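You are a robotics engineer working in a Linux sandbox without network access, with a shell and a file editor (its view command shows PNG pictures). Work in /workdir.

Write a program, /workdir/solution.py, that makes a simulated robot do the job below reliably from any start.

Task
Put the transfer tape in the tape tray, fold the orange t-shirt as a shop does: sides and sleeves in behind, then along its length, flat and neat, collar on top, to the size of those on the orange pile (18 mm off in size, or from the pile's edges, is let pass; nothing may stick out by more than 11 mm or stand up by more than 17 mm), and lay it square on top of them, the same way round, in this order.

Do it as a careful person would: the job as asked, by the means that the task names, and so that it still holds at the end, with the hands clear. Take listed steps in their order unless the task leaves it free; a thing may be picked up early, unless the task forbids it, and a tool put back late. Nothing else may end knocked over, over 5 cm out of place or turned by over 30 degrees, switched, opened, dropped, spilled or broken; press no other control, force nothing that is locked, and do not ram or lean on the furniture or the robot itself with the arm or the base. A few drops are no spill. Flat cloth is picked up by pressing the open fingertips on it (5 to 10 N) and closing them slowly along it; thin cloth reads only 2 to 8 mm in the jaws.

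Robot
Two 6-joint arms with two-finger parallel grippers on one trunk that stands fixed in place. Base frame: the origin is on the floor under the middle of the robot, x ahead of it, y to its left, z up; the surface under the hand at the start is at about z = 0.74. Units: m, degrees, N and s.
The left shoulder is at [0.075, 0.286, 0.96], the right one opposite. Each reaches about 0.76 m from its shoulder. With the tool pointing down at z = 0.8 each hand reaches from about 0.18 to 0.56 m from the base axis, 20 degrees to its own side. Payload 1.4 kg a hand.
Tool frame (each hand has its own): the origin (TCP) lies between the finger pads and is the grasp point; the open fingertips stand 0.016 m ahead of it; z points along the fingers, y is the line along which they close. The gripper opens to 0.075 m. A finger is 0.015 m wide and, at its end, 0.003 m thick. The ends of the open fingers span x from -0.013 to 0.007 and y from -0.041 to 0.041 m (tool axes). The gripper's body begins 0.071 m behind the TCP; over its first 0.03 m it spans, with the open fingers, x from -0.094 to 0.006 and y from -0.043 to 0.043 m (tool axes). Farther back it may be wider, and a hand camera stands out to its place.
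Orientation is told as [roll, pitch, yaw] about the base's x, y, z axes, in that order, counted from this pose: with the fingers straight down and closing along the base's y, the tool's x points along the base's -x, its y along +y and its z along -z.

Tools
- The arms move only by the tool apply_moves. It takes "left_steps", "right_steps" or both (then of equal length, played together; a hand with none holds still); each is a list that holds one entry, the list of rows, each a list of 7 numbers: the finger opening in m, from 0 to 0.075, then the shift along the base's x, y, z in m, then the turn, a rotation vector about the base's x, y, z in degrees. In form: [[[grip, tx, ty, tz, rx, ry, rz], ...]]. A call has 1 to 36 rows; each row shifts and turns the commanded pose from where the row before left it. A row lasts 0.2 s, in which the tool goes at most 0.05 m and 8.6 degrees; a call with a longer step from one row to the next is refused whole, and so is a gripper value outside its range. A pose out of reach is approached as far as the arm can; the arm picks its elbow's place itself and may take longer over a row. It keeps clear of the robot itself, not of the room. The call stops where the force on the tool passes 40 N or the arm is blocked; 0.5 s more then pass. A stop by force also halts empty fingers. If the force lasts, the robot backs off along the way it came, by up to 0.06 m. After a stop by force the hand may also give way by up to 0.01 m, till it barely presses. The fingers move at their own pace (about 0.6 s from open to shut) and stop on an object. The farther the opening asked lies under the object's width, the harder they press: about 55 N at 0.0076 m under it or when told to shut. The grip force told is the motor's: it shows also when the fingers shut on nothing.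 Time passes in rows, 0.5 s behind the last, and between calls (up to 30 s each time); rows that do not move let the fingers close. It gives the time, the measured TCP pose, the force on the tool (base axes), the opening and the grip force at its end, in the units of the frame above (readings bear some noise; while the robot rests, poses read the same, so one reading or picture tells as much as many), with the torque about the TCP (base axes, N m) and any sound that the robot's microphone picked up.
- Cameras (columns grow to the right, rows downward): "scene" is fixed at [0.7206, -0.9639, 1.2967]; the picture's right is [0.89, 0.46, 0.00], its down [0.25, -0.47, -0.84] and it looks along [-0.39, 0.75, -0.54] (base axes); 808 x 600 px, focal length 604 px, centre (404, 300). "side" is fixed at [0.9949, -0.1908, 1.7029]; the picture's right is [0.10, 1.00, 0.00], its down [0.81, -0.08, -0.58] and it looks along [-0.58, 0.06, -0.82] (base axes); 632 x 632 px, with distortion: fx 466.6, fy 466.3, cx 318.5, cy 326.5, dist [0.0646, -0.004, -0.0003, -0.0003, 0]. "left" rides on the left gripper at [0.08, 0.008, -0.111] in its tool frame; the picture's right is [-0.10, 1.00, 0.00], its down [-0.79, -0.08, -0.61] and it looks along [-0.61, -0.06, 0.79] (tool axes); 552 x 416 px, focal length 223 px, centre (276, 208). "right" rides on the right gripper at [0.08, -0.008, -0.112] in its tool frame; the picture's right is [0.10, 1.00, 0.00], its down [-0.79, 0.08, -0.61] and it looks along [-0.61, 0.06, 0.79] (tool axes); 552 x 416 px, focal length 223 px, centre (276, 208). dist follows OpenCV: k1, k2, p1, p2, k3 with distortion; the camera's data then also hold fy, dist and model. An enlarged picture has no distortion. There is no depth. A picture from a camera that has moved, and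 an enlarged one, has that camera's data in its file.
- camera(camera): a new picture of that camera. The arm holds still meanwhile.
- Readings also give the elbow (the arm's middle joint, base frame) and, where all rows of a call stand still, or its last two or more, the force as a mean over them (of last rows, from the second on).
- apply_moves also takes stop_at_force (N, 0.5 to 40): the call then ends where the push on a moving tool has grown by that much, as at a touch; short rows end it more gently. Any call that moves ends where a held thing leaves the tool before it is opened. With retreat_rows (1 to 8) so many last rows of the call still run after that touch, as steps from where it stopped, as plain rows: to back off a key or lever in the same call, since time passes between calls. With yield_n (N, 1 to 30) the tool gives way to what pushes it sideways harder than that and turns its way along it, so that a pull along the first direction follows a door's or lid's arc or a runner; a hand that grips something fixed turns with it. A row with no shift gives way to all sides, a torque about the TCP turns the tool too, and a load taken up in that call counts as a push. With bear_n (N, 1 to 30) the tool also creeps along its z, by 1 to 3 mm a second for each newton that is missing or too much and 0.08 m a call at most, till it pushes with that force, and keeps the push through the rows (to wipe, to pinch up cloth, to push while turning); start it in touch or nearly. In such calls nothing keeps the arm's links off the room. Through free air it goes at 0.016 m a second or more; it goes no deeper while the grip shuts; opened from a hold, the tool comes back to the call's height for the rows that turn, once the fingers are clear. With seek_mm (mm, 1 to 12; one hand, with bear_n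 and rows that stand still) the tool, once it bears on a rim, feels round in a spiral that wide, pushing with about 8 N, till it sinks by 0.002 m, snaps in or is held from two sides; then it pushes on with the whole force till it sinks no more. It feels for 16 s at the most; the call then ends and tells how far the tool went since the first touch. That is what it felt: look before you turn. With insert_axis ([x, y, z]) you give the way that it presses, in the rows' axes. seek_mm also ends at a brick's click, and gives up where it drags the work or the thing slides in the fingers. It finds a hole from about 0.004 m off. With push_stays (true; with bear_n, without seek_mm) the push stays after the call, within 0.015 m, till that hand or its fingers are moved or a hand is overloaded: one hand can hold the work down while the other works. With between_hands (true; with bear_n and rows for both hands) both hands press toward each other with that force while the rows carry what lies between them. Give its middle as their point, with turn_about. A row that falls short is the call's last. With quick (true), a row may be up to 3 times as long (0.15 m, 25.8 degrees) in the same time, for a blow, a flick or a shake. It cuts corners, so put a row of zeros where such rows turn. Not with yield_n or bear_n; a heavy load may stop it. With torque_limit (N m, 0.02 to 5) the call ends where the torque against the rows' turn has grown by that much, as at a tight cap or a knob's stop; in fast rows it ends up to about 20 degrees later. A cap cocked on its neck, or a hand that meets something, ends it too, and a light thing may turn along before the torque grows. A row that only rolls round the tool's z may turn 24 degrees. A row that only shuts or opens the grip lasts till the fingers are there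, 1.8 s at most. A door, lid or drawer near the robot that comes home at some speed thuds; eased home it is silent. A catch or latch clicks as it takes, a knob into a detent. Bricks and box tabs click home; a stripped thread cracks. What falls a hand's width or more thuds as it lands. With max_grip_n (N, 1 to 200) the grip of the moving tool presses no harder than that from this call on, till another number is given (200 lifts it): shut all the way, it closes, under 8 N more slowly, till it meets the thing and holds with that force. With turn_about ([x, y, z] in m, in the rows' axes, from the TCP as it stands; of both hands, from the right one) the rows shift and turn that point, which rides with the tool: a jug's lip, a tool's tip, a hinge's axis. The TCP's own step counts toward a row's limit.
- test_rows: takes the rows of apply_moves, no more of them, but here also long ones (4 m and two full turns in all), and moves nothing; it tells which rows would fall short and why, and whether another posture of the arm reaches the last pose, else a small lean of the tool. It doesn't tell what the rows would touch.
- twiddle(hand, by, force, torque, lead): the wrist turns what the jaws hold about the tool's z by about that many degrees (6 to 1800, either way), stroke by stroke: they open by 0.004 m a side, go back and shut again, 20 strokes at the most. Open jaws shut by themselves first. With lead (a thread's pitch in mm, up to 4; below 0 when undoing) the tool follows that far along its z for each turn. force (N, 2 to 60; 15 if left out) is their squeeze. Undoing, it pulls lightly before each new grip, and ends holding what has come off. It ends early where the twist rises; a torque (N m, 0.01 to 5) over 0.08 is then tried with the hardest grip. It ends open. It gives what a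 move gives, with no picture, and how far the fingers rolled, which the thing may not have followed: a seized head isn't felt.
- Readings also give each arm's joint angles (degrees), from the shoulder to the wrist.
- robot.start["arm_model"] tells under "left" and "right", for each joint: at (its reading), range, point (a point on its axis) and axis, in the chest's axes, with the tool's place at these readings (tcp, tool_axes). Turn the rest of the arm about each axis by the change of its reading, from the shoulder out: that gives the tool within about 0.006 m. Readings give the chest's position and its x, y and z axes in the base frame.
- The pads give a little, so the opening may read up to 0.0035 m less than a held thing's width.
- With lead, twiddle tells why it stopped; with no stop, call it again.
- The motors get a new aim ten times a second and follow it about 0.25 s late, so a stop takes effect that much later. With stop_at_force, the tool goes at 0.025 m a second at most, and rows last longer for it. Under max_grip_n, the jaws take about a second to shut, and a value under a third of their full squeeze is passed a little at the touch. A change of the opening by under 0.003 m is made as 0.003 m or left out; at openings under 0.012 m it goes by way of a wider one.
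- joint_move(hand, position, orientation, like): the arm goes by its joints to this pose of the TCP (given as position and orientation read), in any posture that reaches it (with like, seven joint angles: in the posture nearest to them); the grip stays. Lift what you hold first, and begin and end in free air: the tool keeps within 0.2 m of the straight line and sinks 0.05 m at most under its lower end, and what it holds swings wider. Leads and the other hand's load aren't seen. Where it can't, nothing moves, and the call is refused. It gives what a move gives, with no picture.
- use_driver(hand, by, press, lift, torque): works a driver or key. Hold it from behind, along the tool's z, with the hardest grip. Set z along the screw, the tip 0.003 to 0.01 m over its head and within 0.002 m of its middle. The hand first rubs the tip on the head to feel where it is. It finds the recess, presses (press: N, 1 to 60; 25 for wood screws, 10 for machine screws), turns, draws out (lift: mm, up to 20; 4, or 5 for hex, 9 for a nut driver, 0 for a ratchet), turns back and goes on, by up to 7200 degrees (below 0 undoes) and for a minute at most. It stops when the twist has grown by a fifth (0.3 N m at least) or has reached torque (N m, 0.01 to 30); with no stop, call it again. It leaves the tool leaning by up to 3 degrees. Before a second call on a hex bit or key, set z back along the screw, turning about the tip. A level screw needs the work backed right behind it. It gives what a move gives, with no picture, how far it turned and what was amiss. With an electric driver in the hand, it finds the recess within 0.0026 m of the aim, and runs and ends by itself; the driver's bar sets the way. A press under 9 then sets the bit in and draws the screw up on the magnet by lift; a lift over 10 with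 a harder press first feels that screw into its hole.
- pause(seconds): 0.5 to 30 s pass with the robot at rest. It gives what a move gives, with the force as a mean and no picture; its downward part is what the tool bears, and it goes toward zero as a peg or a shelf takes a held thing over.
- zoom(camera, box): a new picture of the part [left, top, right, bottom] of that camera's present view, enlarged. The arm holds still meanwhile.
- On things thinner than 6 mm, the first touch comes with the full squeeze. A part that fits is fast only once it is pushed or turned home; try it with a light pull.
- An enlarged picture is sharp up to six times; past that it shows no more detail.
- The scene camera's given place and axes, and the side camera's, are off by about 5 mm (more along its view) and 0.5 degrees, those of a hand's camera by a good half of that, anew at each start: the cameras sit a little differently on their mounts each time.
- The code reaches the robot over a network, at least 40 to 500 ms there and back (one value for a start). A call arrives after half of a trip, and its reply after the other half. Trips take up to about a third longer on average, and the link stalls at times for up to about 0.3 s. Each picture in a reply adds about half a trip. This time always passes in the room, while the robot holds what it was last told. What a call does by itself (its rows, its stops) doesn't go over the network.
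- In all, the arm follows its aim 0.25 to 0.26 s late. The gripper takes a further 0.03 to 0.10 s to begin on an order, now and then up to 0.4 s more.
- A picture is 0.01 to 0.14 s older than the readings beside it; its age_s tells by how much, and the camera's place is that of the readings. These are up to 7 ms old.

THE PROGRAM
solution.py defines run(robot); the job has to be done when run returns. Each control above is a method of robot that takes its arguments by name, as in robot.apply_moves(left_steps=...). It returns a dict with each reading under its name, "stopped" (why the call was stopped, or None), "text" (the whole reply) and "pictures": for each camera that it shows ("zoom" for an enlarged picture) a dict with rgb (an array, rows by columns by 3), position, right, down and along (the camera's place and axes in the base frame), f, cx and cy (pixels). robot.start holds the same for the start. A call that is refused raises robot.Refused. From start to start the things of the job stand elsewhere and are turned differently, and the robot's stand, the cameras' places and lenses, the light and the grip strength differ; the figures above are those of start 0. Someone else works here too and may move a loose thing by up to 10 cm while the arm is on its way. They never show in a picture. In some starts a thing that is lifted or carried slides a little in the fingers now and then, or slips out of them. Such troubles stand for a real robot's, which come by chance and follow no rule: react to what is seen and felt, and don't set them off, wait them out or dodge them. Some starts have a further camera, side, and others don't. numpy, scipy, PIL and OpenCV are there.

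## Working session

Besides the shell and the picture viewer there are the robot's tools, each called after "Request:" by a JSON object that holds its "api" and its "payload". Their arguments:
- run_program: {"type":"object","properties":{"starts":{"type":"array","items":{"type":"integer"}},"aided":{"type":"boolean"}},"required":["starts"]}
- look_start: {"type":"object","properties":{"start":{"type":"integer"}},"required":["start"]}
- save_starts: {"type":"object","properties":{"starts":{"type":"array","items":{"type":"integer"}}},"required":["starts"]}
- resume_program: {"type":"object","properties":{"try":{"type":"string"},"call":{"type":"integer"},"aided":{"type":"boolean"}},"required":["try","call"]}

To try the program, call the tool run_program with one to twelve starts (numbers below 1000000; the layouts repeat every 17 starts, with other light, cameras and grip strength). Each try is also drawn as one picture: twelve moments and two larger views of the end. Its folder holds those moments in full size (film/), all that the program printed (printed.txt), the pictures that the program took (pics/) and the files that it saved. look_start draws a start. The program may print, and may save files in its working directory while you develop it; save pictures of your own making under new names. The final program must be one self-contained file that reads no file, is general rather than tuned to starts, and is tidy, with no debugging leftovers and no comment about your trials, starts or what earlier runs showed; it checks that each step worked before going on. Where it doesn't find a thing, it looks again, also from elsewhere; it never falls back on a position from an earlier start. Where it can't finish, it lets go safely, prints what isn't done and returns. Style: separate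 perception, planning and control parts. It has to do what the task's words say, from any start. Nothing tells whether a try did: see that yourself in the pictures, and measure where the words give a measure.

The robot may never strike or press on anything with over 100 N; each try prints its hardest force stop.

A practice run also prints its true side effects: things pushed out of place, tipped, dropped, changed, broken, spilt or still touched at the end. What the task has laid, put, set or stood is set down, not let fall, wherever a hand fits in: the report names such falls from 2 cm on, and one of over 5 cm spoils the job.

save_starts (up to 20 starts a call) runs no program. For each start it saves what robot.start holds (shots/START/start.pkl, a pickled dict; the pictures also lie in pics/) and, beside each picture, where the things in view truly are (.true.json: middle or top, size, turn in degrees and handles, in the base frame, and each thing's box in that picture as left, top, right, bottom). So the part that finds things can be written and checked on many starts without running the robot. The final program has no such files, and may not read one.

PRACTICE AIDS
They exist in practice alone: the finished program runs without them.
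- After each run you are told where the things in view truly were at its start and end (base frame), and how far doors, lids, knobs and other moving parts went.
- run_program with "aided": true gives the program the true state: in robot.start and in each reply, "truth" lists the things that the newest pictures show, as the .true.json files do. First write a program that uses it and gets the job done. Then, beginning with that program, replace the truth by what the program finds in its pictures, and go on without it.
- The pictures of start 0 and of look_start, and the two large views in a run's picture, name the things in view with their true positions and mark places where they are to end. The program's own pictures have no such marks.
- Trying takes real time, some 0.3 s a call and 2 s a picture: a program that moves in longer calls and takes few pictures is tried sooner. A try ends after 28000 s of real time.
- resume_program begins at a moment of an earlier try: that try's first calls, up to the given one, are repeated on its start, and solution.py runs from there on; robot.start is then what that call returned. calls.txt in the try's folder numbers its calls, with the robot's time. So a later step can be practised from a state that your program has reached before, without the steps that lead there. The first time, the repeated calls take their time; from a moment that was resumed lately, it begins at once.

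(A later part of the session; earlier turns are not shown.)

```bash
cd /workdir/src; ls -la; wc -l *.py; cat build.sh; cat a_base.py b_arm.py
```

```text
total 156
drwxr-xr-x  2 agent agent  4096 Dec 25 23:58 .
drwxr-xr-x 15 agent agent  4096 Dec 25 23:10 ..
-rw-r--r--  1 agent agent  5104 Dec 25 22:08 a_base.py
-rw-r--r--  1 agent agent  4463 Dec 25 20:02 b_arm.py
-rwxr-xr-x  1 agent agent   191 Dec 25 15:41 build.sh
-rw-r--r--  1 agent agent 25267 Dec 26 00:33 c_see.py
-rw-r--r--  1 agent agent 20995 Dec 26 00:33 d_plan.py
-rw-r--r--  1 agent agent 10354 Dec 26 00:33 e_ctl.py
-rw-r--r--  1 agent agent   239 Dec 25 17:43 ed.py
-rw-r--r--  1 agent agent 17415 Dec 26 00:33 f_job.py
-rw-r--r--  1 agent agent  2623 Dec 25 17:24 off.py
-rw-r--r--  1 agent agent   268 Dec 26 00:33 x1.py
-rw-r--r--  1 agent agent  2537 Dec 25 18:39 x2.py
-rw-r--r--  1 agent agent  2231 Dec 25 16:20 x3.py
-rw-r--r--  1 agent agent   944 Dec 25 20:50 x4.py
-rw-r--r--  1 agent agent  2560 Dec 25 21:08 x5.py
-rw-r--r--  1 agent agent  1172 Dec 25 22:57 x6.py
-rw-r--r--  1 agent agent  1731 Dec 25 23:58 x7.py
-rw-r--r--  1 agent agent  7690 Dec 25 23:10 z_dev.py
   152 a_base.py
    85 b_arm.py
   476 c_see.py
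   342 d_plan.py
   191 e_ctl.py
     4 ed.py
   325 f_job.py
    46 off.py
     5 x1.py
    29 x2.py
    30 x3.py
    12 x4.py
    26 x5.py
    14 x6.py
    20 x7.py
   109 z_dev.py
  1866 total
#!/bin/bash
cd /workdir/src; cat a_base.py b_arm.py c_see.py d_plan.py e_ctl.py f_job.py z_dev.py "$@" > ../solution.py; cp ../solution.py ../tmp/sol.py; python3 -m py_compile ../solution.py
"""Puts the transfer tape in its tray, shop-folds the orange t-shirt and lays it on the pile.

Everything is measured with the two hand cameras.  The arms' own errors are first found
from pictures of the flat shirt, so that all places below are true places in the base frame.
A hand's pose is a pair: the point between its fingertips and the matrix of its tool axes.
"""
from collections import namedtuple
from contextlib import suppress
from itertools import product

import cv2
import numpy as np
from scipy.optimize import least_squares, nnls
from scipy.sparse import diags, kron
from scipy.spatial.transform import Rotation, Slerp

HANDS = ('left', 'right')
SIDE = {'left': 1, 'right': -1}
UP = np.array([0., 0., 1.])
FLAT = np.array([1., 1., 0.])
TABLE = 0.74
CLOTH = TABLE + 0.002

# Half of the flat shirt's outline, from the back of the neck: (toward the hem, sideways).
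HALF_SHIRT = np.array([[0, 0], [-0.002, 0.025], [-0.008, 0.045], [-0.017, 0.058], [-0.004, 0.072],
                       [0.029, 0.157], [0.094, 0.273], [0.106, 0.282], [0.204, 0.221],
                       [0.191, 0.184], [0.484, 0.1825]])
COLLAR_POINT, SHOULDER_IN, SHOULDER_OUT, SLEEVE_TOP, SLEEVE_TIP, CUFF_END, ARMPIT, HEM = HALF_SHIRT[3:]
MIRROR = np.array([1, -1])
SHIRT = np.vstack([HALF_SHIRT * MIRROR, HALF_SHIRT[:0:-1]])
# The corners of a folded shirt: right end of the fold, both ends of the hem, left end of the fold.
DIAGONALS = np.array([[-1, -1], [1, -1], [1, 1], [-1, 1]])
CORNER_RADIUS = 0.14
ROLL_HEIGHT = 0.02
TRAY_HEIGHT = 0.028

V = {}  # DEV
Box = namedtuple('Box', 'frame length width top shape', defaults=[None])


class Trouble(Exception):
    """A step cannot be finished."""


class Mishap(Trouble):
    """A try at a step has failed, but the step may be tried anew."""


# ---------------------------------------------------------------- geometry

def dot(a, b):
    return (a * b).sum(-1)


def length(a):
    return np.linalg.norm(a, axis=-1)


def unit(a):
    return a / np.maximum(length(a), 1e-9)[..., None]


def wrap(degrees):
    return (degrees + 180) % 360 - 180


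def heading_of(vector):
    return np.degrees(np.arctan2(vector[..., 1], vector[..., 0]))


def toward(heading):
    return np.array([np.cos(np.radians(heading)), np.sin(np.radians(heading)), 0.])


def at_height(point, z):
    return np.array([point[0], point[1], z])


def turn(rotation_vector):
    return Rotation.from_rotvec(rotation_vector, degrees=True).as_matrix()


def turn_between(first, second):
    return Rotation.from_matrix(second @ first.T).as_rotvec(degrees=True)


def tool(yaw, lean=0., lean_heading=0.):
    """Tool axes with the fingers closing across `yaw` and leaning toward `lean_heading`."""
    return turn(lean * toward(lean_heading - 90)) @ turn(yaw * UP) @ np.diag([-1., 1., -1.])


def footprint(box, inset=0.):
    return DIAGONALS * [box.length / 2 - inset, box.width / 2 - inset]


def nearest_side(points, polygon):
    """Signed distance of points from a counterclockwise polygon, and the nearest side's normal."""
    sides = np.roll(polygon, -1, 0) - polygon
    offsets = points[:, None] - polygon
    offsets = offsets - np.clip(dot(offsets, sides) / dot(sides, sides), 0, 1)[..., None] * sides
    nearest = length(offsets).argmin(1)
    offsets = offsets[np.arange(len(points)), nearest]
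    normals = unit(sides[nearest, ::-1] * [1, -1])
    return length(offsets) * np.sign(dot(offsets, normals)), normals


def outside(points, box):
    """How far points lie outside a box's footprint; below zero within it."""
    beyond = np.abs(box.frame.local(points)) - np.array([box.length, box.width]) / 2
    return length(np.maximum(beyond, 0)) + np.minimum(beyond.max(-1), 0)


def rim(polygon, count=12):
    """Points all along a polygon's sides."""
    return np.linspace(polygon, np.roll(polygon, -1, 0), count, endpoint=False).reshape(-1, 2)


def corners_of(shape):
    """The points of a shape that lie farthest toward its four corners, in the order of DIAGONALS."""
    return shape[(shape @ DIAGONALS.T).argmax(0)]


def shoulder_at(v):
    return np.array([np.interp(abs(v), HALF_SHIRT[:8, 1], HALF_SHIRT[:8, 0]), v])


def folded_outline(right=None, left=None):
    """The shirt's outline with its sides folded in at these distances from its middle."""
    def half(fold):
        return HALF_SHIRT if fold is None else np.vstack([HALF_SHIRT[:5], shoulder_at(fold), [HEM[0], fold]])

    return np.vstack([half(right) * MIRROR, half(left)[:0:-1]])


class Frame:
    """A place on the table, with `along` in its heading and `across` to the left of that."""

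    def __init__(self, origin, heading):
        self.origin, self.heading = at_height(origin, CLOTH), float(heading)
        self.along, self.across = toward(heading), toward(heading + 90)
        self.axes = np.array([self.along, self.across])

    def at(self, u, v=0.):
        return self.origin + u * self.along + v * self.across

    def world(self, points):
        return self.origin + np.asarray(points) @ self.axes

    def local(self, points):
        return (points - self.origin) @ self.axes.T


# ---------------------------------------------------------------- the arms' build

FINGERTIP = np.array([-0.002, 0, 0.016])
WRIST = np.array([-0.044, 0, -0.166]) - FINGERTIP
CAMERA = np.array([0.08, 0, -0.112]) - FINGERTIP
UPPER_ARM, FOREARM, WRIST_LINK, SHOULDER_OFFSET = 0.2636, 0.2525, 0.074, 0.02
HAND_BALLS = np.array([[-0.02, 0, -0.035], [-0.075, 0.028, -0.088], [-0.075, -0.028, -0.088],
                       [-0.015, 0.028, -0.088], [-0.015, -0.028, -0.088], [-0.044, 0, -0.13],
                       [0.08, 0, -0.115], [0.035, 0, -0.13]]) - FINGERTIP
BALL_RADII = np.array([0.025, 0.025, 0.025, 0.025, 0.025, 0.033, 0.023, 0.012,
                       0.036, 0.04, 0.04, 0.035, 0.035, 0.04])
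# An arm's errors: joint zeros and sag (degrees), camera shift (mm), camera turn (degrees), base shift (mm).
USUAL_ERRORS = np.array([0, -2.7, 1.8, 0, 0, 0, 0, 1.2, -2, 5.5, 2, 5, 0, -2, 1.5, 0, 0, 0, 0, 0, -6.])
ERROR_SPREAD = np.array([0.5, 1.5, 1.5, 5, 2, 3, 1, 1, 1, 2, 2, 3, 3, 3, 3, 0.4, 0.4, 0.4, 25, 3, 5])


class Arm:
    """One arm's geometry, and the errors between its readings and its true poses."""

    def __init__(self, base):
        self.base = base
        self.errors = USUAL_ERRORS

    def joints(self, tips, axes):
        """Points and axes of the six joints, for a stack of poses."""
        fingers = axes[..., 2]
        wrist = tips + axes @ WRIST
        out = unit((wrist - self.base) * FLAT)
        hinge = np.cross(UP, out)
        swivel = unit(np.cross(hinge, fingers))
        knuckle = wrist - WRIST_LINK * np.cross(swivel, hinge)
        shoulder = self.base + SHOULDER_OFFSET * out
        span = np.clip(length(knuckle - shoulder), 0.03, UPPER_ARM + FOREARM - 1e-3)[:, None]
        line = unit(knuckle - shoulder)
        foot = (UPPER_ARM ** 2 - FOREARM ** 2 + span ** 2) / (2 * span)
        elbow = shoulder + foot * line + np.sqrt(UPPER_ARM ** 2 - foot ** 2) * np.cross(line, hinge)
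        return (np.stack([self.base + 0 * out, shoulder, elbow, knuckle, wrist, wrist], 1),
                np.stack([UP + 0 * out, hinge, hinge, hinge, swivel, fingers], 1))

    def posture(self, tips, axes):
        """How far poses go beyond the arm's range (about degrees), and balls that enclose it."""
        points, pivots = self.joints(tips, axes)
        _, shoulder, elbow, knuckle, wrist, _ = points.transpose(1, 0, 2)
        hinge, swivel, fingers = pivots[:, 1], pivots[:, 4], pivots[:, 5]

        def angle(first, second, about):
            return np.degrees(np.arctan2(dot(np.cross(first, second), about), dot(first, second)))

        span = length(knuckle - shoulder - self.errors[18:] / 1000)
        beyond = np.c_[500 * (span - 0.492), 500 * (0.12 - span),
                       np.abs(angle(knuckle - elbow, wrist - knuckle, hinge) - 13.9 - self.errors[3]) - 82,
                       np.abs(np.degrees(np.arcsin(dot(fingers, hinge)))) - 75,
                       np.abs(angle(swivel, axes[..., 0], fingers)) - 110]
        hand = tips[:, None] + np.einsum('kij,bj->kbi', axes, HAND_BALLS)
        links = np.stack([wrist, wrist - 0.068 * swivel, knuckle, 0.7 * knuckle + 0.3 * elbow,
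                          0.35 * knuckle + 0.65 * elbow, elbow], 1)
        return beyond, np.concatenate([hand, links], 1)

    def chain(self, reading):
        """The joints' points and axes at a read pose, and how the hand's weight loads them."""
        tip, axes = reading
        points, pivots = (part[0] for part in self.joints(tip[None], axes[None]))
        return points, pivots, dot(pivots, np.cross(tip - 0.116 * axes[:, 2] - points, -UP)) / 0.3

    def true_pose(self, reading):
        rotation, shift = displacement(self.chain(reading), self.errors)
        return rotation @ reading[0] + shift, rotation @ reading[1]

    def reading_for(self, pose):
        reading = pose
        for _ in range(4):
            rotation, shift = displacement(self.chain(reading), self.errors)
            reading = (pose[0] - shift) @ rotation, rotation.T @ pose[1]
        return reading


def displacement(chain, errors):
    """The rotation and shift that lead from the hand as it is read to the true one."""
    points, pivots, loads = chain
    rotation, shift = np.eye(3), errors[18:] / 1000
    for point, step in zip(points, turn(pivots * (errors[:6] + loads * errors[6:12])[:, None])):
        rotation, shift = rotation @ step, shift + rotation @ (point - step @ point)
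    return rotation, shift
```

```bash
cd /workdir/src; cat c_see.py
```

```text
# ---------------------------------------------------------------- perception

CELL = 0.004
MAP_CORNER = np.array([0.08, -0.84])
MAP_SHAPE = (172, 400)
MAP_POINTS = MAP_CORNER + CELL * np.indices(MAP_SHAPE).transpose(1, 2, 0)
FINGER_END = np.array([0.0075, 0.0015, 0.016])
FINGER_HULL = np.array([[0.007, -0.003, 0.021], [0.007, 0.006, 0.021], [0.007, 0.023, -0.04], [0.007, 0.023, -0.071],
                        [0.007, -0.003, -0.071], [-0.016, -0.003, 0.016], [-0.05, -0.003, -0.06]])
BODY_HULL = np.array(list(product((-0.094, 0.008), (-0.05, 0.05), (-0.06, -0.11))))

Outline = namedtuple('Outline', 'points normals')
Line = namedtuple('Line', 'point normal')
Cloth = namedtuple('Cloth', 'frame shape marks')


def sample(image, pixels, outside=0.):
    pixels = pixels.astype(np.float32) - 0.5
    return cv2.remap(image, pixels[..., 0], pixels[..., 1], cv2.INTER_LINEAR,
                     borderMode=cv2.BORDER_CONSTANT, borderValue=outside)


def blobs(mask, least):
    contours = cv2.findContours(mask.astype(np.uint8), cv2.RETR_EXTERNAL, cv2.CHAIN_APPROX_NONE)[0]
    return [contour[:, 0] for contour in contours if cv2.contourArea(contour) >= least]


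def opened(mask, size):
    return cv2.morphologyEx(mask.astype(np.uint8), cv2.MORPH_OPEN, np.ones((size, size))) > 0


class View:
    """One picture of a hand camera, sorted by colour, with the pose that the hand read."""

    def __init__(self, picture, arm, reading, gap):
        self.arm, self.reading, self.gap = arm, reading, gap
        self.chain = arm.chain(reading)
        self.focal, self.centre = picture['f'], np.array([picture['cx'], picture['cy']])
        self.given_place = np.array(picture['position'], float)
        self.given_axes = Rotation.from_matrix(
            np.c_[picture['right'], picture['down'], picture['along']]).as_matrix()
        smooth = cv2.GaussianBlur(picture['rgb'].astype(np.float32), (0, 0), 0.7)
        red, self.green, blue = (np.ascontiguousarray(smooth[..., i]) for i in range(3))
        white, free = np.percentile(red, 90), ~self.gripper(red.shape)
        # Where a bright picture clips the red, the hue of green and blue stands in for it.
        self.red = np.maximum(red, (red > 240) * (3.3 * self.green - 2.7 * blue))
        self.redness = np.where(free, (self.red - self.green) / (self.red + self.green + 8), np.nan)
        yellowness = (self.green - blue) / (self.green + blue + 8)
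        self.orange = opened((self.redness > 0.22) & (self.red > 0.28 * white), 3)
        self.pale = (np.abs(self.redness) < 0.13) & (np.abs(yellowness) < 0.2) & (self.green > 0.42 * white)
        self.dark = smooth.max(-1) < 0.36 * white
        self.azure = (blue - red) / (blue + red + 20) > 0.13
        self.edge, self.edge_normals = self.cloth_edge()

    def hand_pixels(self, points, errors):
        """Where points that are given in the tool frame show."""
        return self.pixels(self.reading[0] + (points - FINGERTIP) @ self.reading[1].T, self.mounted(errors))

    def gripper(self, size):
        """The part of the picture that the hand itself covers."""
        mask, finger = np.zeros(size, np.uint8), FINGER_HULL + [0, self.gap / 2, 0]
        for part in (finger, finger * [1, -1, 1], BODY_HULL):
            cv2.fillPoly(mask, [cv2.convexHull(self.hand_pixels(part, self.arm.errors).astype(np.int32))], 1)
        return mask > 0

    def mounted(self, errors):
        """The camera's place and axes on the hand as it was read."""
        return self.given_place + self.given_axes @ errors[12:15] / 1000, self.given_axes @ turn(errors[15:18])

    def camera(self, errors=None):
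        errors = self.arm.errors if errors is None else errors
        place, axes = self.mounted(errors)
        rotation, shift = displacement(self.chain, errors)
        return rotation @ place + shift, rotation @ axes

    def ground(self, pixels, z, errors=None):
        """Where the pixels' rays come down to the height z."""
        place, axes = self.camera(errors)
        rays = np.c_[(pixels - self.centre) / self.focal, np.ones(len(pixels))] @ axes.T
        return place + rays * ((z - place[2]) / np.minimum(rays[:, 2], -0.05))[:, None]

    def pixels(self, points, camera=None):
        place, axes = camera or self.camera()
        seen = (points - place) @ axes
        return np.where(seen[..., 2:] > 0.02,
                        self.centre + self.focal * seen[..., :2] / np.maximum(seen[..., 2:], 0.02), -99.)

    def shows(self, image, points):
        """What a mask or channel of the picture holds at a grid of points."""
        return sample(image.astype(np.float32), self.pixels(points))

    def cloth_edge(self):
        """Subpixel points where orange cloth borders on something pale, with outward normals."""
        pixels = np.vstack(blobs(self.orange, 200) + [np.full((1, 2), -9)])[::2, None] + 0.5
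        soft = cv2.GaussianBlur(self.orange.astype(np.float32), (0, 0), 2)
        slopes = [sample(cv2.Sobel(soft, cv2.CV_32F, *order), pixels) for order in ((1, 0), (0, 1))]
        normals = -unit(np.dstack(slopes))
        probes = pixels + np.linspace(-3, 4, 15)[:, None] * normals
        redness, green = sample(self.redness, probes, np.nan), sample(self.green, probes)
        step = redness[:, 0] - redness[:, -1]
        good = (step > 0.15) & (green[:, -1] > 0.78 * green[:, 0]) & np.isfinite(redness).all(1)
        share = np.clip((redness[good] - redness[good, -1:]) / step[good, None], 0, 1).mean(1)
        return pixels[good, 0] + (7.5 * share - 3)[:, None] * normals[good, 0], normals[good, 0]

    def outline(self, z, errors=None):
        """The cloth's edge at the height z, and the distance that one pixel across it spans."""
        points = self.ground(self.edge, z, errors)
        tangents = self.ground(self.edge + self.edge_normals[:, ::-1] * [1, -1], z, errors) - points
        outward = self.ground(self.edge + self.edge_normals, z, errors) - points
        normals = unit(np.cross(tangents, UP))
        spans = dot(normals, outward)
        return Outline(points, normals * np.sign(spans)[:, None]), np.abs(spans)


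def finger_end_pixels(view, errors):
    return view.hand_pixels((FINGER_END + [0, view.gap / 2, 0]) * [[1, -1, 1], [1, 1, 1]], errors)


def find_finger_ends(views):
    """Where one hand's fingertips show: they alone are dark in all of its pictures."""
    brightest = np.max([view.red for view in views], 0)
    steps = np.arange(-18, 18, 0.25)
    ends = []
    for expected in finger_end_pixels(views[0], USUAL_ERRORS):
        window = sample(brightest, expected + np.dstack(np.meshgrid(steps, steps)))
        labels = cv2.connectedComponents(opened(window < np.percentile(window, [3, 80]).mean(), 5).astype(np.uint8))[1]
        rows, columns = np.nonzero(labels == labels[-1, window[-1].argmin()])
        ends.append(expected + [steps[columns[rows < rows.min() + 8]].mean(), steps[rows.min()]])
    return np.array(ends)


def calibrate(views, shirt):
    """Fits both arms' errors and the flat shirt's place to the pictures; gives the place and misfit."""
    size = len(ERROR_SPREAD)
    arms = {hand: views[hand][0].arm for hand in HANDS}
    ends = {hand: find_finger_ends(views[hand]) for hand in HANDS}
    homes = {hand: arm.base + [0.29, 0, -0.12] for hand, arm in arms.items()}
    home_chains = {hand: arm.chain((homes[hand], tool(0))) for hand, arm in arms.items()}

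    def unpack(x):
        errors = {hand: USUAL_ERRORS + x[i * size:(i + 1) * size] * ERROR_SPREAD for i, hand in enumerate(HANDS)}
        return errors, Frame(shirt.at(*x[-3:-1] / 100), shirt.heading + x[-1])

    def matches(x, reach):
        errors, frame = unpack(x)
        for hand in HANDS:
            for view in views[hand]:
                outline, spans = view.outline(CLOTH, errors[hand])
                local = frame.local(outline.points)
                distances, normals = nearest_side(local, SHIRT)
                good = (np.abs(distances) < reach) & (dot(normals @ frame.axes, outline.normals) > 0.85)
                good &= spans < 0.006
                if good.sum() > 10:
                    yield (hand, view, view.edge[good], normals[good],
                           dot(local, normals)[good] - distances[good], spans[good])

    def misfits(x, pairs):
        errors, frame = unpack(x)
        return [(dot(frame.local(view.ground(edge, CLOTH, errors[hand])), normals) - offsets) / spans
                for hand, view, edge, normals, offsets, spans in pairs]

    def costs(x, pairs, scale):
        errors, edges = unpack(x)[0], np.concatenate(misfits(x, pairs))
        parts = [np.sign(edges) * scale * np.sqrt(np.log1p((edges / scale) ** 2)) / 4, x[:-3]]
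        for hand in HANDS:
            rotation, shift = displacement(home_chains[hand], errors[hand])
            parts.append((rotation @ homes[hand] + shift - homes[hand]) / 0.002)
            parts.append((finger_end_pixels(views[hand][0], errors[hand]) - ends[hand]).ravel() / 0.7)
        return np.concatenate(parts)

    x = np.zeros(2 * size + 3)
    for reach in (0.08, 0.05, 0.03, 0.018, 0.01, 0.007, 0.007):
        pairs = list(matches(x, reach))
        if any(sum(pair[0] == hand for pair in pairs) < 4 for hand in HANDS):
            raise Trouble('too little of the flat shirt is in view')
        x = least_squares(costs, x, args=(pairs, 250 * reach), method='lm', x_scale=1., ftol=1e-3, max_nfev=400).x
    errors, frame = unpack(x)
    for hand in HANDS:
        arms[hand].errors = errors[hand]
    return frame, [np.sqrt(np.mean(misfit ** 2)) for misfit in misfits(x, pairs)]


def map_at(z):
    return np.dstack([MAP_POINTS, np.full(MAP_SHAPE, z)])


def cloth_map(views, z, pile=None):
    """The table's map with 1 where cloth shows, -1 where the table does and 0 where neither."""
    votes = 0
    for view in views:
        near = length(MAP_POINTS - view.camera()[0][:2]) < 1.8 * (view.camera()[0][2] - z)
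        votes = votes + near * (view.shows(view.orange, map_at(z)) - view.shows(view.pale, map_at(z)))
    if pile:
        votes[outside(map_at(z), pile) < 0.015] = 0
    return np.clip(votes, -1, 1).astype(np.float32)


def match_shape(votes, shape, headings):
    """Where a polygon fits the cloth's map best: its frame, and the share of it that agrees."""
    middle = (shape.min(0) + shape.max(0)) / 2
    half = int(length(shape - middle).max() / CELL) + 8
    padded = np.pad(votes, half)
    best = (-np.inf, None)
    for heading in headings:
        corners = Frame([0, 0], heading).world(shape - middle)[:, 1::-1] / CELL + half
        inside = cv2.fillPoly(np.zeros((2 * half + 1,) * 2, np.float32), [np.round(8 * corners).astype(np.int32)],
                              1, shift=3)
        stencil = 2 * inside - cv2.dilate(inside, np.ones((13, 13)))
        scores = cv2.matchTemplate(padded, stencil, cv2.TM_CCORR) / np.abs(stencil).sum()
        if scores.max() > best[0]:
            centre = Frame(MAP_POINTS[np.unravel_index(scores.argmax(), scores.shape)], heading)
            best = (scores.max(), Frame(centre.at(*-middle), heading))
    return best[::-1]


def outline_of(views, z, pile=None):
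    """The cloth's edge from all views, without the coarsely seen parts and the pile's edge."""
    points, normals = [], []
    for view in views:
        outline, spans = view.outline(z)
        good = spans < 0.0035
        if pile:
            good &= (outside(view.ground(view.edge, (TABLE + pile.top) / 2), pile) > 0.025) | (
                dot(unit(outline.points - pile.frame.origin), outline.normals) < 0)
        points.append(outline.points[good])
        normals.append(outline.normals[good])
    return Outline(np.vstack(points), np.vstack(normals))


def fit_side(outline, frame, start, end, reach=0.03):
    """The straight piece of the outline near a counterclockwise side, both in the frame's terms."""
    start, end = np.asarray(start, float), np.asarray(end, float)
    along, middle, half = unit(end - start), (start + end) / 2, length(end - start) / 2
    normal = along[::-1] * [1, -1]
    local = frame.local(outline.points) - middle
    s, offsets = local @ along, local @ normal
    near = (np.abs(s) < half) & (np.abs(offsets) < reach) & (outline.normals @ frame.axes.T @ normal > 0.8)
    if near.sum() < 8 or np.ptp(s[near]) < 0.6 * half:
        raise Trouble('an edge of the cloth is not where it should be')
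    s, offsets = s[near], offsets[near]
    slope, offset = least_squares(lambda x: x[0] * s + x[1] - offsets, [0, np.median(offsets)],
                                  loss='cauchy', f_scale=0.002).x
    return Line(middle + offset * normal, unit(normal - slope * along))


def crossing(first, second):
    return np.linalg.solve([first.normal, second.normal],
                           [first.normal @ first.point, second.normal @ second.point])


def fit_shape(outline, frame, shape):
    """Refines a polygon's frame so that it lies on the outline."""
    for reach in (0.03, 0.02, 0.012, 0.012):
        local = frame.local(outline.points)
        distances, normals = nearest_side(local, shape)
        good = (np.abs(distances) < reach) & (dot(normals @ frame.axes, outline.normals) > 0.85)
        if good.sum() < 30:
            raise Trouble('too little of the cloth is in view')
        slopes = np.c_[normals, dot(normals, local[:, ::-1] * [-1, 1])][good]
        u, v, angle = np.linalg.lstsq(slopes, distances[good], rcond=None)[0]
        frame = Frame(frame.at(u, v), frame.heading + np.degrees(angle))
    return frame


def find_tape(views):
    """The middle of the blue roll, from the view that shows it largest."""
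    found = []
    for view in views:
        for blob in blobs(cv2.dilate(opened(view.azure, 2).astype(np.uint8), np.ones((3, 3))), 60):
            if (blob.min(0) < 2).any() or (blob.max(0) > 2 * view.centre - 3).any():
                continue
            hull = view.ground(cv2.convexHull(blob)[:, 0] + 0.5, TABLE + ROLL_HEIGHT / 2)
            centre, sides, _ = cv2.minAreaRect(hull[:, :2].astype(np.float32))
            if 0.1 < centre[0] < 0.75 and abs(centre[1]) < 0.8 and min(sides) > 0.02 and 0.045 < max(sides) < 0.085:
                found.append((cv2.contourArea(blob), at_height(centre, TABLE)))
    return max(found, key=lambda item: item[0])[1] if found else None


def find_tray(views):
    """The dark tray that stands free on the table."""
    found = []
    for view in views:
        dark, pale = (view.shows(mask, map_at(TABLE + TRAY_HEIGHT / 2)) > 0.5 for mask in (view.dark, view.pale))
        for blob in blobs(opened(dark, 3), 0.007 / CELL ** 2):
            hull = cv2.convexHull(blob)
            inside = cv2.fillPoly(np.zeros(MAP_SHAPE, np.uint8), [hull], 1)
            ring = cv2.dilate(inside, np.ones((15, 15))) > cv2.dilate(inside, np.ones((7, 7)))
            corners = MAP_CORNER + CELL * cv2.boxPoints(cv2.minAreaRect(hull))[:, ::-1]
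            short, long = sorted([corners[1] - corners[0], corners[2] - corners[1]], key=length)
            filled = cv2.contourArea(blob) * CELL ** 2 / (length(short) * length(long))
            if pale[ring].mean() > 0.6 and filled > 0.8 and 0.1 < length(short) < 0.14 and 0.115 < length(long) < 0.16:
                found.append((length(corners.mean(0) - view.camera()[0][:2]),
                              Box(Frame(corners.mean(0), heading_of(long)), length(long), length(short),
                                  TABLE + TRAY_HEIGHT)))
    return min(found, key=lambda item: item[0])[1] if found else None


def tray_is_under(view, tray):
    """Whether no table shows within the tray's rim, in a picture taken over it."""
    edge = tray.frame.world(rim(footprint(tray, 0.016)))
    return view.shows(view.pale, edge[None] + TRAY_HEIGHT / 2 * UP).mean() < 0.15


def find_other_cloth(views, shirt):
    """The middle of the largest orange thing beside the flat shirt."""
    votes = cloth_map(views, TABLE + 0.03)
    votes[nearest_side(shirt.local(map_at(CLOTH).reshape(-1, 3)), SHIRT)[0].reshape(MAP_SHAPE) < 0.035] = 0
    found = blobs(opened(votes > 0.5, 5), 0.012 / CELL ** 2)
    if found:
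        return at_height(MAP_CORNER + CELL * np.array(cv2.minAreaRect(max(found, key=cv2.contourArea))[0])[::-1], TABLE)
    return None


def find_hub(views, near, heights):
    """The dark hub of the printed gear, at the height where the views agree on it best."""
    sightings = []
    for view in views:
        islands = []
        contours, nesting = cv2.findContours(view.pale.astype(np.uint8), cv2.RETR_CCOMP, cv2.CHAIN_APPROX_NONE)
        for contour, links in zip(contours, nesting[0]):
            if links[3] >= 0 and cv2.contourArea(contour) > 40:
                centre, sides, _ = cv2.minAreaRect(view.ground(contour[:, 0] + 0.5, np.mean(heights))[:, :2].astype(np.float32))
                pixel = view.pixels(at_height(centre, np.mean(heights))[None])
                if 0.02 < min(sides) and max(sides) < 0.05 and sample(view.red, pixel[None]) < 0.6 * np.median(view.red[view.orange]):
                    islands.append((length(centre - near[:2]), pixel))
        if islands and min(islands)[0] < 0.12:
            sightings.append((view, min(islands)[1]))
    if len(sightings) < min(2, len(heights)):
        raise Trouble('the print is not to be seen')
    places = np.array([[view.ground(pixel, z)[0] for view, pixel in sightings] for z in heights])
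    return places[places.std(1).sum(1).argmin()].mean(0)


def silhouette(views, inner, z):
    """The outline of the piece of cloth round a point, as all views leave it at the height z."""
    steps = np.arange(-0.3, 0.3, 0.001)
    grid = at_height(inner, z) + np.dstack([*np.meshgrid(steps, steps), np.zeros((len(steps),) * 2)])

    def piece(mask):
        return next((blob for blob in blobs(mask, 10000)
                     if cv2.pointPolygonTest(cv2.convexHull(blob), (len(steps) // 2,) * 2, False) > 0), None)

    cloth = bare = np.zeros(grid.shape[:2], bool)
    for view in views:
        place = view.camera()[0]
        orange, within = view.shows(view.orange, grid) > 0.5, np.zeros(cloth.shape, np.uint8)
        blob = piece(orange)
        if blob is not None and cv2.contourArea(blob) > 0.75 * cv2.contourArea(cv2.convexHull(blob)):
            within = cv2.erode(cv2.fillPoly(within, [cv2.convexHull(blob)], 1), np.ones((13, 13)))
        steep = length((grid - place) * FLAT) < 1.3 * (place[2] - z)
        pale = view.shows(view.pale, grid) > 0.5
        cloth, bare = cloth | orange | (pale & (within > 0)), bare | (steep & pale & (within == 0))
    blob = piece(opened(cloth & ~bare, 7))
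    if blob is None:
        raise Trouble('the cloth is not where it should be')
    columns, rows = blob.T
    points = grid[rows, columns]
    normals = unit(np.cross(UP, np.roll(points, -4, 0) - np.roll(points, 4, 0)))
    sure = cv2.dilate(bare.astype(np.uint8), np.ones((9, 9)))[rows, columns] > 0
    return Outline(points[sure], normals[sure])


def edge_before(outline, frame, v):
    """How far along a frame the cloth begins at a distance v across it."""
    local = frame.local(outline.points)
    near = (np.abs(local[:, 1] - v) < 0.005) & (outline.normals @ frame.along < -0.3)
    if near.sum() < 3:
        raise Trouble('an edge of the cloth is not in view')
    return np.percentile(local[near, 0], 70)


def box_round(outline, collar, top):
    """The box round a folded shirt whose collar lies roughly in the given heading."""
    hull = outline.points[cv2.convexHull(outline.points[:, :2].astype(np.float32), returnPoints=False)[:, 0]]
    centre, _, angle = cv2.minAreaRect(hull[:, :2].astype(np.float32))
    heading = min(angle + np.arange(4) * 90, key=lambda heading: abs(wrap(heading - collar)))
    steps = np.linspace(-0.07, 0.07, 9)
    for _ in range(3):
        frame = Frame(centre, wrap(heading))
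        edge = rim(frame.local(hull), 40)
        edge = edge[edge[:, 0].argsort()]
        sides = [np.interp(steps, *edge[edge[:, 1] * sign > 0.05].T) for sign in (1, -1)]
        heading += np.degrees(np.polyfit(steps, np.mean(sides, 0), 1)[0])
    low, high = frame.local(hull).min(0), frame.local(hull).max(0)
    frame = Frame(frame.at(*(low + high) / 2), frame.heading)
    box = Box(frame, *(high - low), top, frame.local(hull))
    if not (0.17 < box.width < 0.27 and 0.19 < box.length < 0.29):
        raise Trouble('the cloth has not the size of a folded shirt')
    return box


def find_pile(views, near):
    """The top shirt of the pile, whose collar lies on the far side from the print, and the print's hub."""
    hub = find_hub(views, near, TABLE + np.arange(0.015, 0.08, 0.001))
    outline = silhouette(views, hub, hub[2] - 0.003)
    centre = cv2.minAreaRect(outline.points[:, :2].astype(np.float32))[0]
    return box_round(outline, heading_of(centre - hub[:2]), hub[2]), hub


def find_packet(views, expected):
    """The folded shirt on the table."""
    return box_round(silhouette(views, expected.origin, TABLE + 0.008), expected.heading, TABLE + 0.025)


def find_on_pile(views, packet, pile):
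    """The folded shirt on the pile and its corners, from what it adds to the pile's outline."""
    points, model = silhouette(views, pile.frame.origin, pile.top + 0.006).points, footprint(packet, 0.007)
    directions = np.array([toward(heading) for heading in range(0, 360, 10)]).T
    seen, bare = (points @ directions).max(0), (pile.frame.world(pile.shape) @ directions).max(0)

    def placed(x):
        return Frame(pile.frame.at(*x[:2]), pile.frame.heading + np.degrees(x[2] / CORNER_RADIUS))

    def misfits(x):
        return np.r_[np.maximum((placed(x).world(model) @ directions).max(0) + x[3], bare) - seen, 0.4 * x[3]]

    best = min((least_squares(misfits, guess + (0,), loss='soft_l1', f_scale=0.003, max_nfev=25)
                for guess in product((-0.012, 0.012), repeat=3)), key=lambda fit: fit.cost)
    log('   on pile misfit %.1f grown %.1f' % (1000 * np.sqrt(np.mean(best.fun ** 2)), 1000 * best.x[3]))  # DEV
    if np.sqrt(np.mean(best.fun ** 2)) > 0.012:
        raise Trouble('the shirt on the pile has lost its shape')
    frame = placed(best.x)
    outermost = frame.world(corners_of(frame.local(points)))
    in_sight = nearest_side(pile.frame.local(outermost), pile.shape)[0] > 0.004
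    return packet._replace(frame=frame), np.where(in_sight[:, None], outermost, frame.world(model))


def lies_at(views, frame, shape, pile):
    """Whether the pictures bear out that cloth of this shape lies in the frame."""
    votes = cloth_map(views, CLOTH + 0.004)
    points, votes = map_at(CLOTH)[votes != 0], votes[votes != 0]
    beyond = nearest_side(frame.local(points), shape)[0]
    telling = (np.abs(np.abs(beyond) - 0.035) < 0.015) & (outside(points, pile) > 0.06)
    log('   lies_at', (votes * beyond > 0)[telling].sum(), telling.sum())  # DEV
    return (votes * beyond > 0)[telling].sum() <= 0.15 * telling.sum()


def measure_open_side(shirt, outline, half):
    """With one side folded in: that fold, the free corner of the hem, and the free cuff from the sleeve's tip."""
    near = fit_side(outline, shirt, (0.45, half), (0.05, half))
    side, hem, cuff, top = (fit_side(outline, shirt, start * MIRROR, end * MIRROR) for start, end in (
        (ARMPIT + [0.14, 0], HEM), (HEM, HEM * [1, 0]), (SLEEVE_TIP, CUFF_END), (SHOULDER_OUT, SLEEVE_TOP)))
    fold = Frame(shirt.at(*near.point), shirt.heading + heading_of(near.normal) - 90)
    return (Frame(fold.at(-near.point[0]), fold.heading), shirt.at(*crossing(side, hem)),
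            Frame(shirt.at(*crossing(cuff, top)), shirt.heading + heading_of(cuff.normal) + 90))


def measure_strip(shirt, outline, half):
    """With both sides in: the frame midway between the folds, the width, and the shoulders' edges by the folds."""
    left = fit_side(outline, shirt, (0.46, half), (0.04, half))
    right = fit_side(outline, shirt, (0.04, -half), (0.46, -half))
    middle = Frame(shirt.at(*(left.point + right.point) / 2), shirt.heading + heading_of(left.normal - right.normal) - 90)
    strip, width, shoulders = Frame(middle.at(-0.25), middle.heading), left.point[1] - right.point[1], {}
    for hand, side in SIDE.items():
        fold = side * width / 2
        with suppress(Trouble):
            fold = fit_side(outline, strip, *[(0.03, fold), (0.09, fold)][::-side], 0.04).point[1]
        v = fold - side * 0.018
        shoulders[hand] = np.array([edge_before(outline, strip, v), v])
    log('   taper %.1f' % wrap(heading_of(left.normal) - heading_of(-right.normal)))  # DEV
    return strip, width, shoulders


def find_hem(outline, strip, width):
    """The middle of the hem, after the strip was lifted by its shoulders."""
    hem = fit_side(outline, strip, (0.22, -0.08), (0.22, 0.08), 0.08)
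    end = hem.point[0]
    right = fit_side(outline, strip, (end - 0.08, -width / 2), (end - 0.005, -width / 2), 0.04)
    corner = Frame(strip.at(*crossing(hem, right)), strip.heading + heading_of(hem.normal))
    return Frame(corner.at(0, width / 2), corner.heading)


def find_turn(views, expected, pile):
    """The angle by which the hem of the towed shirt is turned from the expected frame."""
    return heading_of(fit_side(outline_of(views, CLOTH + 0.004, pile), expected, (0.1, -0.09), (0.1, 0.09), 0.06).normal)
```

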